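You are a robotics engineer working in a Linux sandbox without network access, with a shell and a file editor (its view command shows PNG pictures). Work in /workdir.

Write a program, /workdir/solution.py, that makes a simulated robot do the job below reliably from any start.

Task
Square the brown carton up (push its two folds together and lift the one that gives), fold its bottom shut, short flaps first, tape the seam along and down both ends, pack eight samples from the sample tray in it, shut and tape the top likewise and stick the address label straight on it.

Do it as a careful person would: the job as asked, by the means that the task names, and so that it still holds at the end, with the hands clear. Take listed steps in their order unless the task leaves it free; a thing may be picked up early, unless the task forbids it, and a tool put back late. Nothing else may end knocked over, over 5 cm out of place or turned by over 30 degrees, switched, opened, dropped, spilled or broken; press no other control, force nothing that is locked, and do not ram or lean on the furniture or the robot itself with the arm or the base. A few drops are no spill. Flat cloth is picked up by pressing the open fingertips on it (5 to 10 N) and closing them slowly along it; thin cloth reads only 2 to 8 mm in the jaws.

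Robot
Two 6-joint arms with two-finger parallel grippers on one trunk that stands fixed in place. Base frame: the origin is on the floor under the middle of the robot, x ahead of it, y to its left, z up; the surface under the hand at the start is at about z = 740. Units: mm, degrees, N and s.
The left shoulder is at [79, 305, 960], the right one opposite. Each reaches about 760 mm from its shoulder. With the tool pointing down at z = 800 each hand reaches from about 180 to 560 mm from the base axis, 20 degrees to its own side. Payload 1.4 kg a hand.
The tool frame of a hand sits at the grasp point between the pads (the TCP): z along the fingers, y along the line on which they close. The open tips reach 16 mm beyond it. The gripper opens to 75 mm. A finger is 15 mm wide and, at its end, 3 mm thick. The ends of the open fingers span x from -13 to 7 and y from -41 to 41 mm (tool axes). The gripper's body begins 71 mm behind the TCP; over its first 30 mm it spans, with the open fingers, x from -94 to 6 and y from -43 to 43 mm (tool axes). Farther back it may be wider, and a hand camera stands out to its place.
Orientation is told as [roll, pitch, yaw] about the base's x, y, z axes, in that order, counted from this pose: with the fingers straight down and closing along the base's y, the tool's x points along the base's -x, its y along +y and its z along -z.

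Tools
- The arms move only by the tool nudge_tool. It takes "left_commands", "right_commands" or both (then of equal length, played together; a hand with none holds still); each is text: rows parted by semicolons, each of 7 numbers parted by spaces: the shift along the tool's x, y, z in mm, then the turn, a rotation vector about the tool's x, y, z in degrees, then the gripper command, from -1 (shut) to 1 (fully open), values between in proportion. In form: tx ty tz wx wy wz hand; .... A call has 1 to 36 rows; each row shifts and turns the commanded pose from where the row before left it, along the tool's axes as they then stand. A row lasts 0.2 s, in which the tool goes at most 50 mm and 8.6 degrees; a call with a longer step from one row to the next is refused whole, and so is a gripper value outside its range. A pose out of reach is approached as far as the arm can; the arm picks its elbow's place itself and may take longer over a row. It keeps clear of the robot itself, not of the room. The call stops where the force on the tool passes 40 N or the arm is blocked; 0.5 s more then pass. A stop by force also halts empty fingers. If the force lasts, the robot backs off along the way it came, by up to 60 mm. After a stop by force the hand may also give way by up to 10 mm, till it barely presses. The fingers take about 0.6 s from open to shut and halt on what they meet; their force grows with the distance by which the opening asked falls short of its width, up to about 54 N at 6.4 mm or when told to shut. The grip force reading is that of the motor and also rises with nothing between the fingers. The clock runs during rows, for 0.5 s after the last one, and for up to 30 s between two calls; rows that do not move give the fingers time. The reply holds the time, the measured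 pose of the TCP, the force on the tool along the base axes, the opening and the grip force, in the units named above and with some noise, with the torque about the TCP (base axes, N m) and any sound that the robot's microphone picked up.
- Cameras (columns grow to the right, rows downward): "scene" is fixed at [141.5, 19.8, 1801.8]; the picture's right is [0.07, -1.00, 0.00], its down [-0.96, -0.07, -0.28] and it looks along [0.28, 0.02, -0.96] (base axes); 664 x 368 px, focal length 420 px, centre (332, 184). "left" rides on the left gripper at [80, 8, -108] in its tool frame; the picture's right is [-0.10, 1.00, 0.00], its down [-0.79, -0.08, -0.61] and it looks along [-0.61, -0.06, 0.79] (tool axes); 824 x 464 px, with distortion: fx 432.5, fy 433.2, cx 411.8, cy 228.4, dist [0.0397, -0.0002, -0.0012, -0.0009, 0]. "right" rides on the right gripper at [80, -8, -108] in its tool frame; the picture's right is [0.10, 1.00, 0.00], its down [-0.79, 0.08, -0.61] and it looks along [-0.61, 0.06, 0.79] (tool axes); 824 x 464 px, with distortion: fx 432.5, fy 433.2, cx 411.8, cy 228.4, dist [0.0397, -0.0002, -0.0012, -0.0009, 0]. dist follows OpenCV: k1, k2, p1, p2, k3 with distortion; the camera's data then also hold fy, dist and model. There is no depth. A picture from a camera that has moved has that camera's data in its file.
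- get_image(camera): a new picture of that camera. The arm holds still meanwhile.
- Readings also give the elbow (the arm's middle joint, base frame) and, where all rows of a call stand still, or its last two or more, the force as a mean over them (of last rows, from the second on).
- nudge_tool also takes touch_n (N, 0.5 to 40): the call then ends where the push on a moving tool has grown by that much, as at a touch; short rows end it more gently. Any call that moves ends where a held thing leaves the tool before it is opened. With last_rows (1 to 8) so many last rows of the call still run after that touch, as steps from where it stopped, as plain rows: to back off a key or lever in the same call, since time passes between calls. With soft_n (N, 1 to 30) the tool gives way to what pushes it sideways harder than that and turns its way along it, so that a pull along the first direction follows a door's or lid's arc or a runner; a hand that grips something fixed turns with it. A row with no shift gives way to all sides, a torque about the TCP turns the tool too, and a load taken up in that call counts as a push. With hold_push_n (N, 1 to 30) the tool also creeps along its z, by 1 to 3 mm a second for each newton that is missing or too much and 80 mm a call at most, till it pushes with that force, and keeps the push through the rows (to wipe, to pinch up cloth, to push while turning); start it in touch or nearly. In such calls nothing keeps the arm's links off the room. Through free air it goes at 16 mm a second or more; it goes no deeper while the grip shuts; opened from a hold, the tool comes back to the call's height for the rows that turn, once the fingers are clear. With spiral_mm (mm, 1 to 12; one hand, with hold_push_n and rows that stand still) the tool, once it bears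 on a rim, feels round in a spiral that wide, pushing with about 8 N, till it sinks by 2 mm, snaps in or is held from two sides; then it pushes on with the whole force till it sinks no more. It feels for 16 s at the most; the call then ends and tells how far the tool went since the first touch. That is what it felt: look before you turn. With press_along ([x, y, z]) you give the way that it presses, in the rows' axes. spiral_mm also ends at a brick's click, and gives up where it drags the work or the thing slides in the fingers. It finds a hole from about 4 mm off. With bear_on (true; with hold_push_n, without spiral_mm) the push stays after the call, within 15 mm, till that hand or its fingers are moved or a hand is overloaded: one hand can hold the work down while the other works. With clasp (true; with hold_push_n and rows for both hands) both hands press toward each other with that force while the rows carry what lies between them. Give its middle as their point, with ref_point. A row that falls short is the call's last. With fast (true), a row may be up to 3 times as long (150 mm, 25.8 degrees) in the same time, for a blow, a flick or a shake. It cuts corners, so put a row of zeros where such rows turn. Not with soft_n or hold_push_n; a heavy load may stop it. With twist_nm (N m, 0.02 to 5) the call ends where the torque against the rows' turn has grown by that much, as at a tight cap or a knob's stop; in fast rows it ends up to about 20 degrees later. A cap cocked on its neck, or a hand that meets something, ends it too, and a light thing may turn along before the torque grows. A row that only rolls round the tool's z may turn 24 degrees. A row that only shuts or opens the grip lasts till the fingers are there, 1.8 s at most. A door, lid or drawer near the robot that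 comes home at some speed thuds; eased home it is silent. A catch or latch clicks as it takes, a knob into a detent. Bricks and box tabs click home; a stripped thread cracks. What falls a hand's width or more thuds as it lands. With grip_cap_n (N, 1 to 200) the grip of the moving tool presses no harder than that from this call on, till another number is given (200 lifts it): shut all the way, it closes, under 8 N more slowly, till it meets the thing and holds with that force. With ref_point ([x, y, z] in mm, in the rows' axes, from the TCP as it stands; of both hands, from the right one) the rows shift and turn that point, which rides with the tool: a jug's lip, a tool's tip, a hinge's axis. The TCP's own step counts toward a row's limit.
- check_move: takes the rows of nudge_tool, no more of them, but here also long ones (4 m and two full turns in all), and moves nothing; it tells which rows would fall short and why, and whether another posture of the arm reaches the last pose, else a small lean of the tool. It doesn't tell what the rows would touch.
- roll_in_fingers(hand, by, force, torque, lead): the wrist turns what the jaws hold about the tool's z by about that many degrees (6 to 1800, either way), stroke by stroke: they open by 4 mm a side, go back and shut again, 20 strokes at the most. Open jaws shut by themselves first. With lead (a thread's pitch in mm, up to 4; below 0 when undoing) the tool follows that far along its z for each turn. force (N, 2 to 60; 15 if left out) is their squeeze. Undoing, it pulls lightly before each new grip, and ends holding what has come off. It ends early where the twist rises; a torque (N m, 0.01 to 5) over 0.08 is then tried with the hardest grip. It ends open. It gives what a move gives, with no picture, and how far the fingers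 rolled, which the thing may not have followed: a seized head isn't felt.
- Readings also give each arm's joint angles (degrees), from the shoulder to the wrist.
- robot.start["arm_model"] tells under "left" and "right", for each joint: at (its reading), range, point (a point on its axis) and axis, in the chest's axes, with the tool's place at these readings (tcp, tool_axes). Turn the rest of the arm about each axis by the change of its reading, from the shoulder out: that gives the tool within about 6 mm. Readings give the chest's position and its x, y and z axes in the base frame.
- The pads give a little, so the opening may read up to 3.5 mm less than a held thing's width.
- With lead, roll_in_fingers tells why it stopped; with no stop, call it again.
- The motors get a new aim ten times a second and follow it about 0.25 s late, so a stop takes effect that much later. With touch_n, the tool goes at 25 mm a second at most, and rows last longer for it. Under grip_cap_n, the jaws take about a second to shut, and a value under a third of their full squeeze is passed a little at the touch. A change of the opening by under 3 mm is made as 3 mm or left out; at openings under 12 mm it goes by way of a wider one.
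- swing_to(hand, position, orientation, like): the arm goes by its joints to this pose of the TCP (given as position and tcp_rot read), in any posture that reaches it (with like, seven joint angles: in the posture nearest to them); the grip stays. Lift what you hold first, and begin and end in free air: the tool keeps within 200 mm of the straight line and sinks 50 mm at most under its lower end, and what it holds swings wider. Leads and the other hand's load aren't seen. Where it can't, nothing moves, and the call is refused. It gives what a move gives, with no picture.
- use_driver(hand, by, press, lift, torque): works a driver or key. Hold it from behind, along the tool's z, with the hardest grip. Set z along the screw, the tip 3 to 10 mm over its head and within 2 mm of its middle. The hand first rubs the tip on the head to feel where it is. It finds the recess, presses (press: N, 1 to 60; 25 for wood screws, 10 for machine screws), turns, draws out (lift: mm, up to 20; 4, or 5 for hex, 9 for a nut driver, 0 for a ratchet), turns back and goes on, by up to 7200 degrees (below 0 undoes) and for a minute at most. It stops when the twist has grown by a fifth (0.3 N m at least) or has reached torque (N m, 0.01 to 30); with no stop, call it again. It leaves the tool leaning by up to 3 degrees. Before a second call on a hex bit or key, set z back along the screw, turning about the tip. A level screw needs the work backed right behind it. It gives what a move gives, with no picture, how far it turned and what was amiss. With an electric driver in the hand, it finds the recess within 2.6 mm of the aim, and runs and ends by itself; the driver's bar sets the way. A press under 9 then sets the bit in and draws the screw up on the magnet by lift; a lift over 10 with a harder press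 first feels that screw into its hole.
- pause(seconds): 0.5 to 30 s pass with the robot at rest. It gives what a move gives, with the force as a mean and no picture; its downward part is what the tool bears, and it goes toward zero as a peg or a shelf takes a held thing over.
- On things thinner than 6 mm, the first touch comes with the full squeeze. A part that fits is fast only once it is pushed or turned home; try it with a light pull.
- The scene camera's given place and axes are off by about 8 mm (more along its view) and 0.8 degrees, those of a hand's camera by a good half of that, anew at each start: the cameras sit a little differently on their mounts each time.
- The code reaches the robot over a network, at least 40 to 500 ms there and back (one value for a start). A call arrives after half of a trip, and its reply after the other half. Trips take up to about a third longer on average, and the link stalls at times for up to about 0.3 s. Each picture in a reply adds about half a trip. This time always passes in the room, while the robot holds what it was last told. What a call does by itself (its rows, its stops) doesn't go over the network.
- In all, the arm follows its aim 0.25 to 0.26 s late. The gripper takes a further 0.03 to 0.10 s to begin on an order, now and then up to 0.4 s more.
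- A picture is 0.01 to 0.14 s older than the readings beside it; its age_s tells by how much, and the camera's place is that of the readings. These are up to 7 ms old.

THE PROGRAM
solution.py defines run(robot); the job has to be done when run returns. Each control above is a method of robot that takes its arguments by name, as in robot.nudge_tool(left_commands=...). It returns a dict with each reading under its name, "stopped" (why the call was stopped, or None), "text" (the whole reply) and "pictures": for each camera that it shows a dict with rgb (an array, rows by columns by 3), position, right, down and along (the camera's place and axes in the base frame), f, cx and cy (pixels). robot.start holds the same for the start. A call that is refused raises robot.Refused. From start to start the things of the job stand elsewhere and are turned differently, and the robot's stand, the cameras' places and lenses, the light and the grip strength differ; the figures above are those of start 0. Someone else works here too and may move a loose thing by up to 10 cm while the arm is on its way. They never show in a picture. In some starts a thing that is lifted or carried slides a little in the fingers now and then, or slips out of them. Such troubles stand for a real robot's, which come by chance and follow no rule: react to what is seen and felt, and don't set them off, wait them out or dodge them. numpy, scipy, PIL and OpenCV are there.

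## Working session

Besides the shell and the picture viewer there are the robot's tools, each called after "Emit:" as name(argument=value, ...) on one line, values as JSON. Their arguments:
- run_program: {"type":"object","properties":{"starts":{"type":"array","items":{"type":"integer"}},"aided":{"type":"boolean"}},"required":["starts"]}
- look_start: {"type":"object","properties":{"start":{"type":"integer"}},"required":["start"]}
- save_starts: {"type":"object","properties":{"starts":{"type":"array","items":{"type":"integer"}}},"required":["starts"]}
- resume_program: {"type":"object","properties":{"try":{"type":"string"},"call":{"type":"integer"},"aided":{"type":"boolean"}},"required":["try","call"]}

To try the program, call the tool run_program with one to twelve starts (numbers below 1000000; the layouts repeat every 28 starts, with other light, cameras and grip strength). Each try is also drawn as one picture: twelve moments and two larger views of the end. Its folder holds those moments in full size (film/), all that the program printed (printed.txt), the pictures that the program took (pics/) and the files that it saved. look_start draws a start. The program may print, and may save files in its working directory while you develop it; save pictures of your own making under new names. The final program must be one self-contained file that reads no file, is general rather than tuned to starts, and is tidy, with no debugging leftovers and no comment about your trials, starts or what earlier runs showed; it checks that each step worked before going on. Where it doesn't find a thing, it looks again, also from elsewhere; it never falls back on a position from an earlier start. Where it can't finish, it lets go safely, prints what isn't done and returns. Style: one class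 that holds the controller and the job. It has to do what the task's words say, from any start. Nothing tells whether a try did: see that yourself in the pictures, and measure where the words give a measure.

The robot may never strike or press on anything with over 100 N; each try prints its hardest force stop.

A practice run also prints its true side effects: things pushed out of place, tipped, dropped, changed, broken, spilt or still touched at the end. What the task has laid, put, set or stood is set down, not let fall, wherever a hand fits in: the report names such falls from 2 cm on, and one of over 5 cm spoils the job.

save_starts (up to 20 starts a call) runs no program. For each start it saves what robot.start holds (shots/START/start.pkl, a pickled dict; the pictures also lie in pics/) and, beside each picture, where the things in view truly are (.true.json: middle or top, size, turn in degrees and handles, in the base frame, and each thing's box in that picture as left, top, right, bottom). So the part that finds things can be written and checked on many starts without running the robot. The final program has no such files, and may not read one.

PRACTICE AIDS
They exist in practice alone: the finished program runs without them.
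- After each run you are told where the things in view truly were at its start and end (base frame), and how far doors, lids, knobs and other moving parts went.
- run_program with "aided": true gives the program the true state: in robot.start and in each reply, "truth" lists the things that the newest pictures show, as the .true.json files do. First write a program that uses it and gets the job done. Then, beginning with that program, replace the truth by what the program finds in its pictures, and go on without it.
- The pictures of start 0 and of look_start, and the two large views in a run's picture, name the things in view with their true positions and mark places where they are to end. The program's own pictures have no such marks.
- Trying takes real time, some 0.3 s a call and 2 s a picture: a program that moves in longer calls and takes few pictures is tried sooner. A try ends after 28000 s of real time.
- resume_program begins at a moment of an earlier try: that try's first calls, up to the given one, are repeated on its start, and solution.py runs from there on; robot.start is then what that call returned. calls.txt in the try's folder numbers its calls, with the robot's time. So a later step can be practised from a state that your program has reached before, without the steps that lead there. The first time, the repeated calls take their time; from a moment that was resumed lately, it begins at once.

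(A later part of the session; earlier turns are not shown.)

View /workdir/tmp/c1.png

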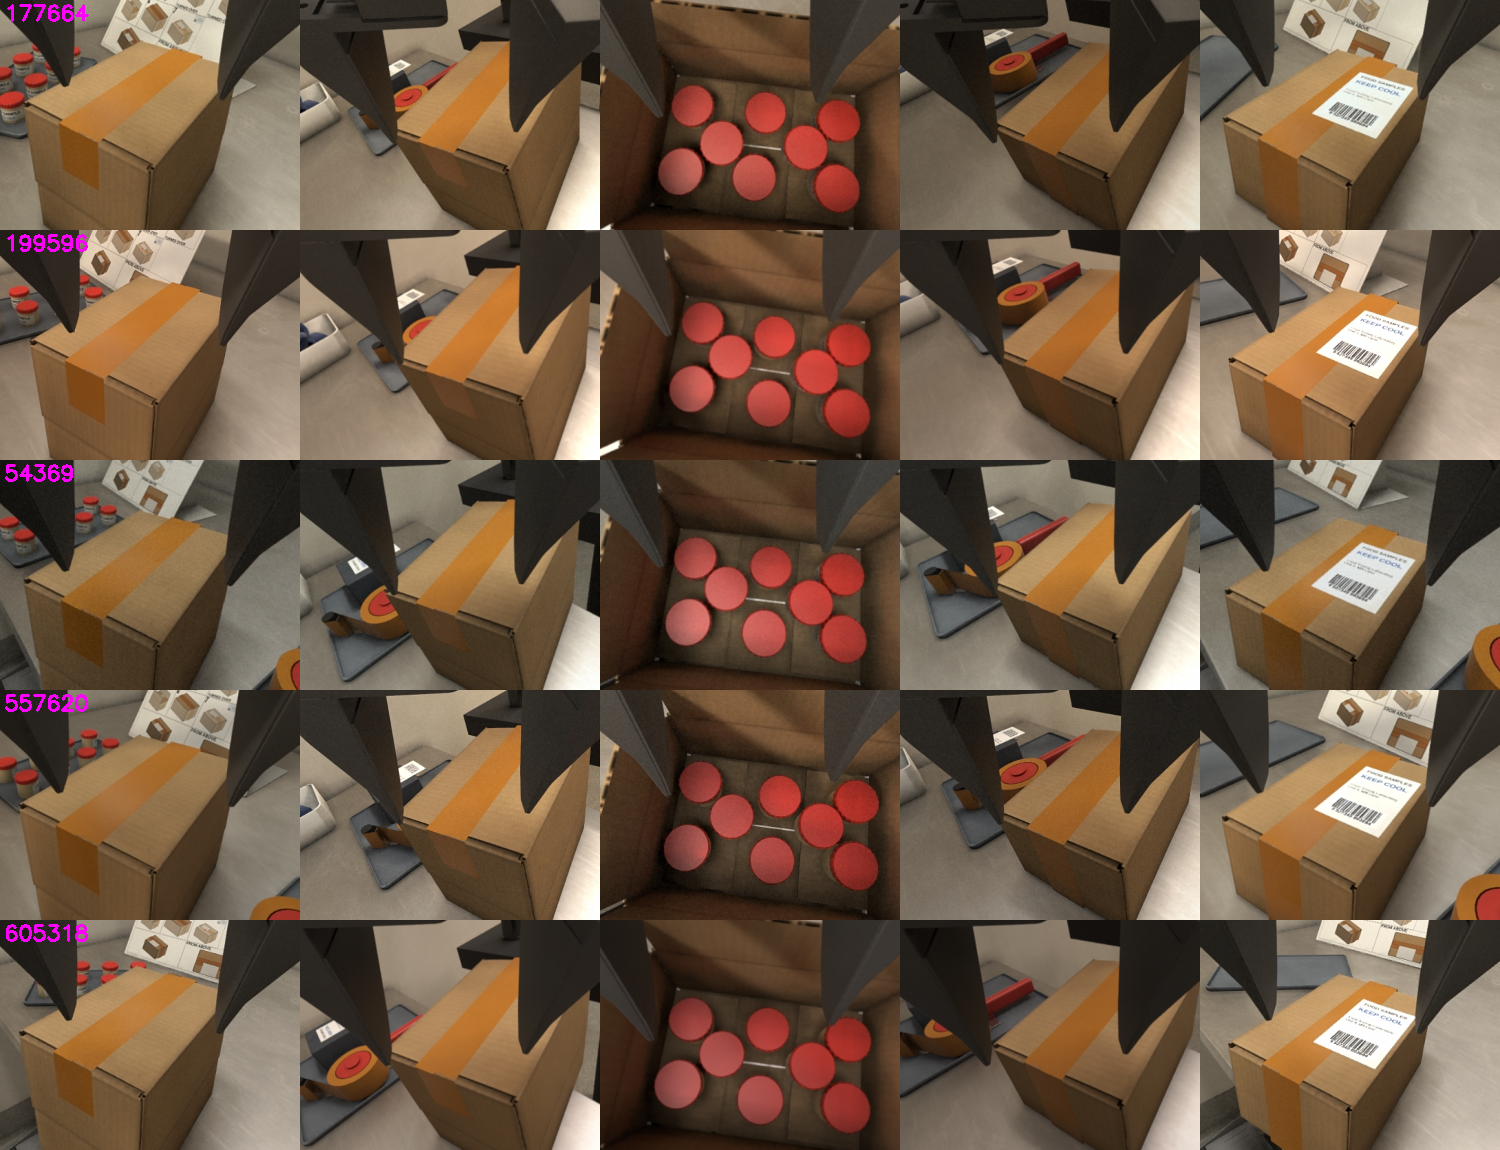

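View /workdir/tmp/c2.png

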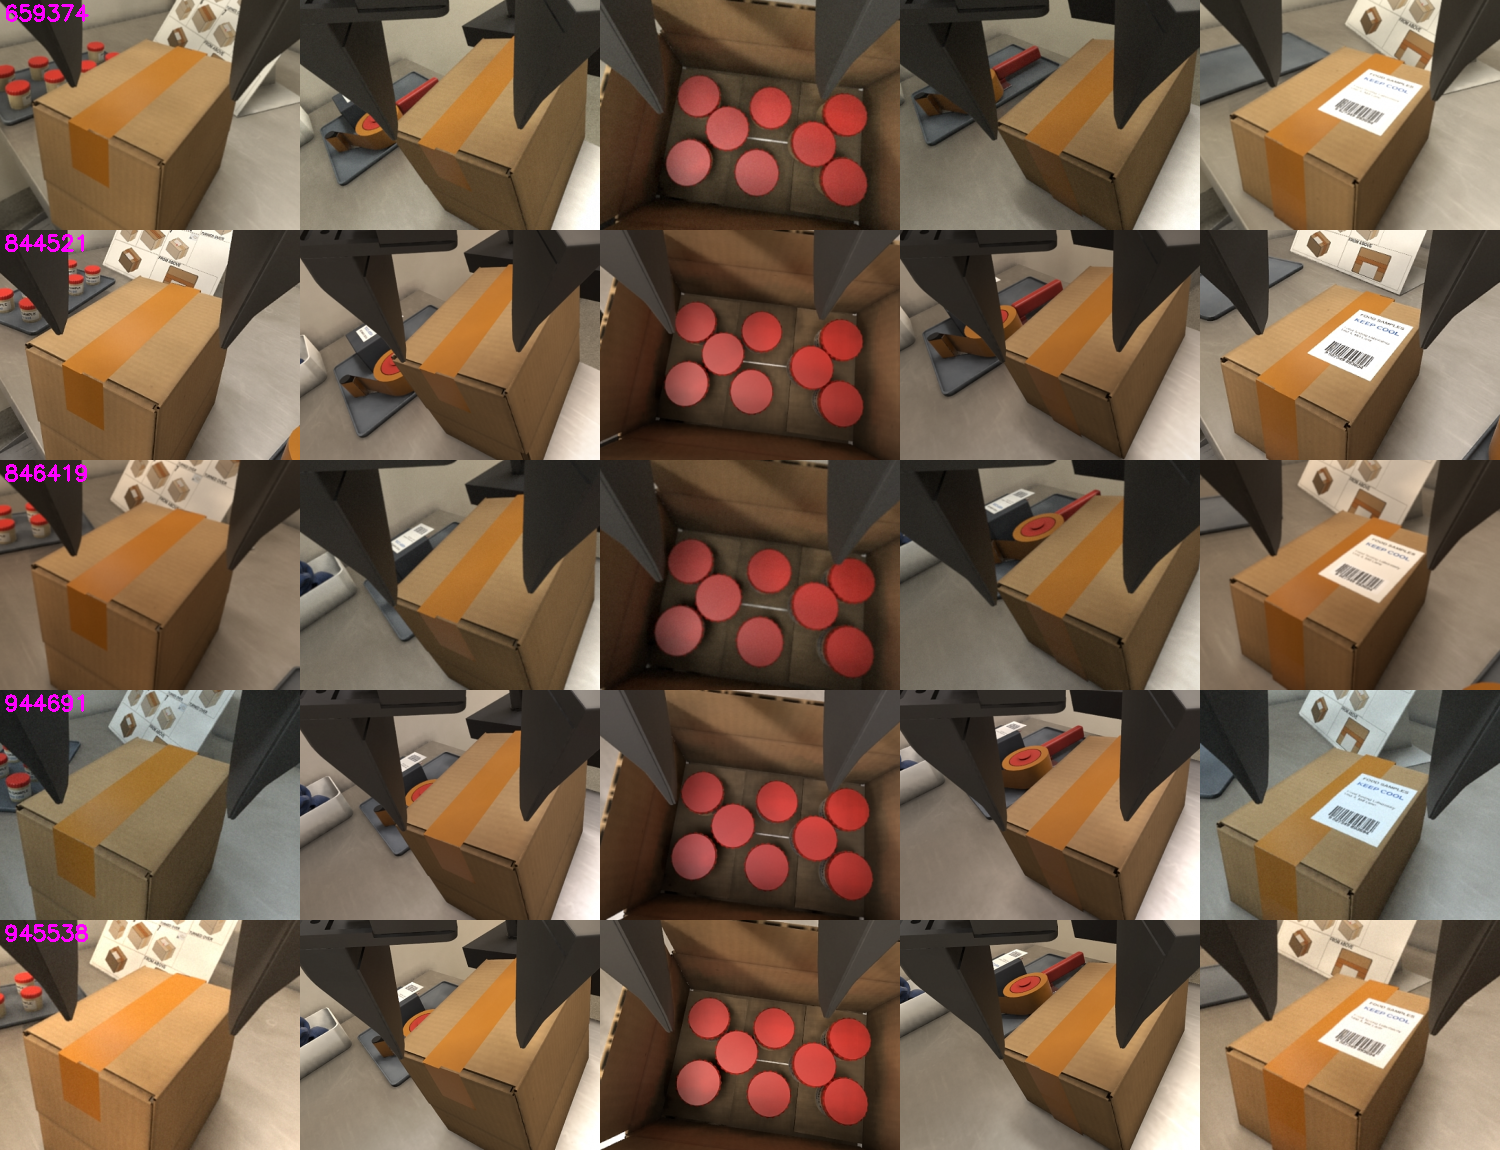

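```bash
cd /workdir && cmp solution.py bak/solution109.py && echo "identical to the tested build" && python3 -m py_compile solution.py && echo compiles && wc -l solution.py && grep -n "^class \|^def " solution.py && echo "--- file access / truth / leftovers:" && (grep -n -i "open(\|np\.load\|np\.save\|pickle\|imwrite\|imread\|\"truth\"\|'truth'\|debug\|TODO" solution.py || echo none)
```

```text
identical to the tested build
compiles
1427 solution.py
32:def vec(*parts):
36:def norm(v):
40:def unit(v):
44:def sin(a):
48:def cos(a):
52:def bearing(v):
56:def wrap(a, period=360):
60:def rx(a):
64:def ry(a):
68:def rz(a):
72:def rotation(turn):
76:def turn_of(R):
80:def chain(hand, q):
95:def solve(hand, p, R):
108:def sag(hand, q):
117:def place(hand, q, errors):
124:def pose(point, R, grip=None, at=TIP, force=NONE):
129:def shifted(goal, shift=NONE, back=0, grip=None):
134:def between(a, b, t):
140:def shares(count):
145:def row(hand, a, b):
151:def inward(hand, lean):
156:def outward(hand, point):
161:def expect(fine, trouble):
166:def altered(record, **changes):
170:def block(*spans):
174:def drum(x, y, radius, heights):
178:def hand_bodies(opening):
186:def crowding(goal):
213:def laid(bodies, x, y, z, heading):
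217:def cap_shape(x, y, heading=0):
221:def label_shape(x, y, heading, z=LABEL_HEIGHT):
225:def gun_shape(x, y, heading):
230:def boards(corner, upper, lower):
246:def carton_shape(carton):
253:def on_flap(carton, hold, grip, down=0):
260:def flat_carton(x, y, heading):
264:def flat_shape(x, y, heading):
272:def project(view, points):
277:def matches(views):
292:def misses(views, rows):
303:def camera_axes(shot):
307:def cover(view, bodies, shrink=1):
316:def colours(view):
320:def shade(view, colour):
331:def pick(picture, pixels):
338:def share(views, colour, points):
352:def search(views, colour, shape, headings, count):
371:def outline(view, bodies, colour, reach):
397:def outlines(views, bodies, colour, reach):
401:def gaps(rims, bodies):
409:def improve(fault, x, scale):
417:def fit(views, colour, shape, guess, spread, reach=30):
427:def fit_carton(views, carton, offset, turn):
440:def spot(views, name, tries=4, least=0.4):
452:def likeness(views, middles, attitude):
464:def spot_stray(views, red, tray):
473:def tray_under(views, point):
484:def tape_depth(views, point, normal, across):
504:class Packer:
1426:def run(robot):
--- file access / truth / leftovers:
none
```

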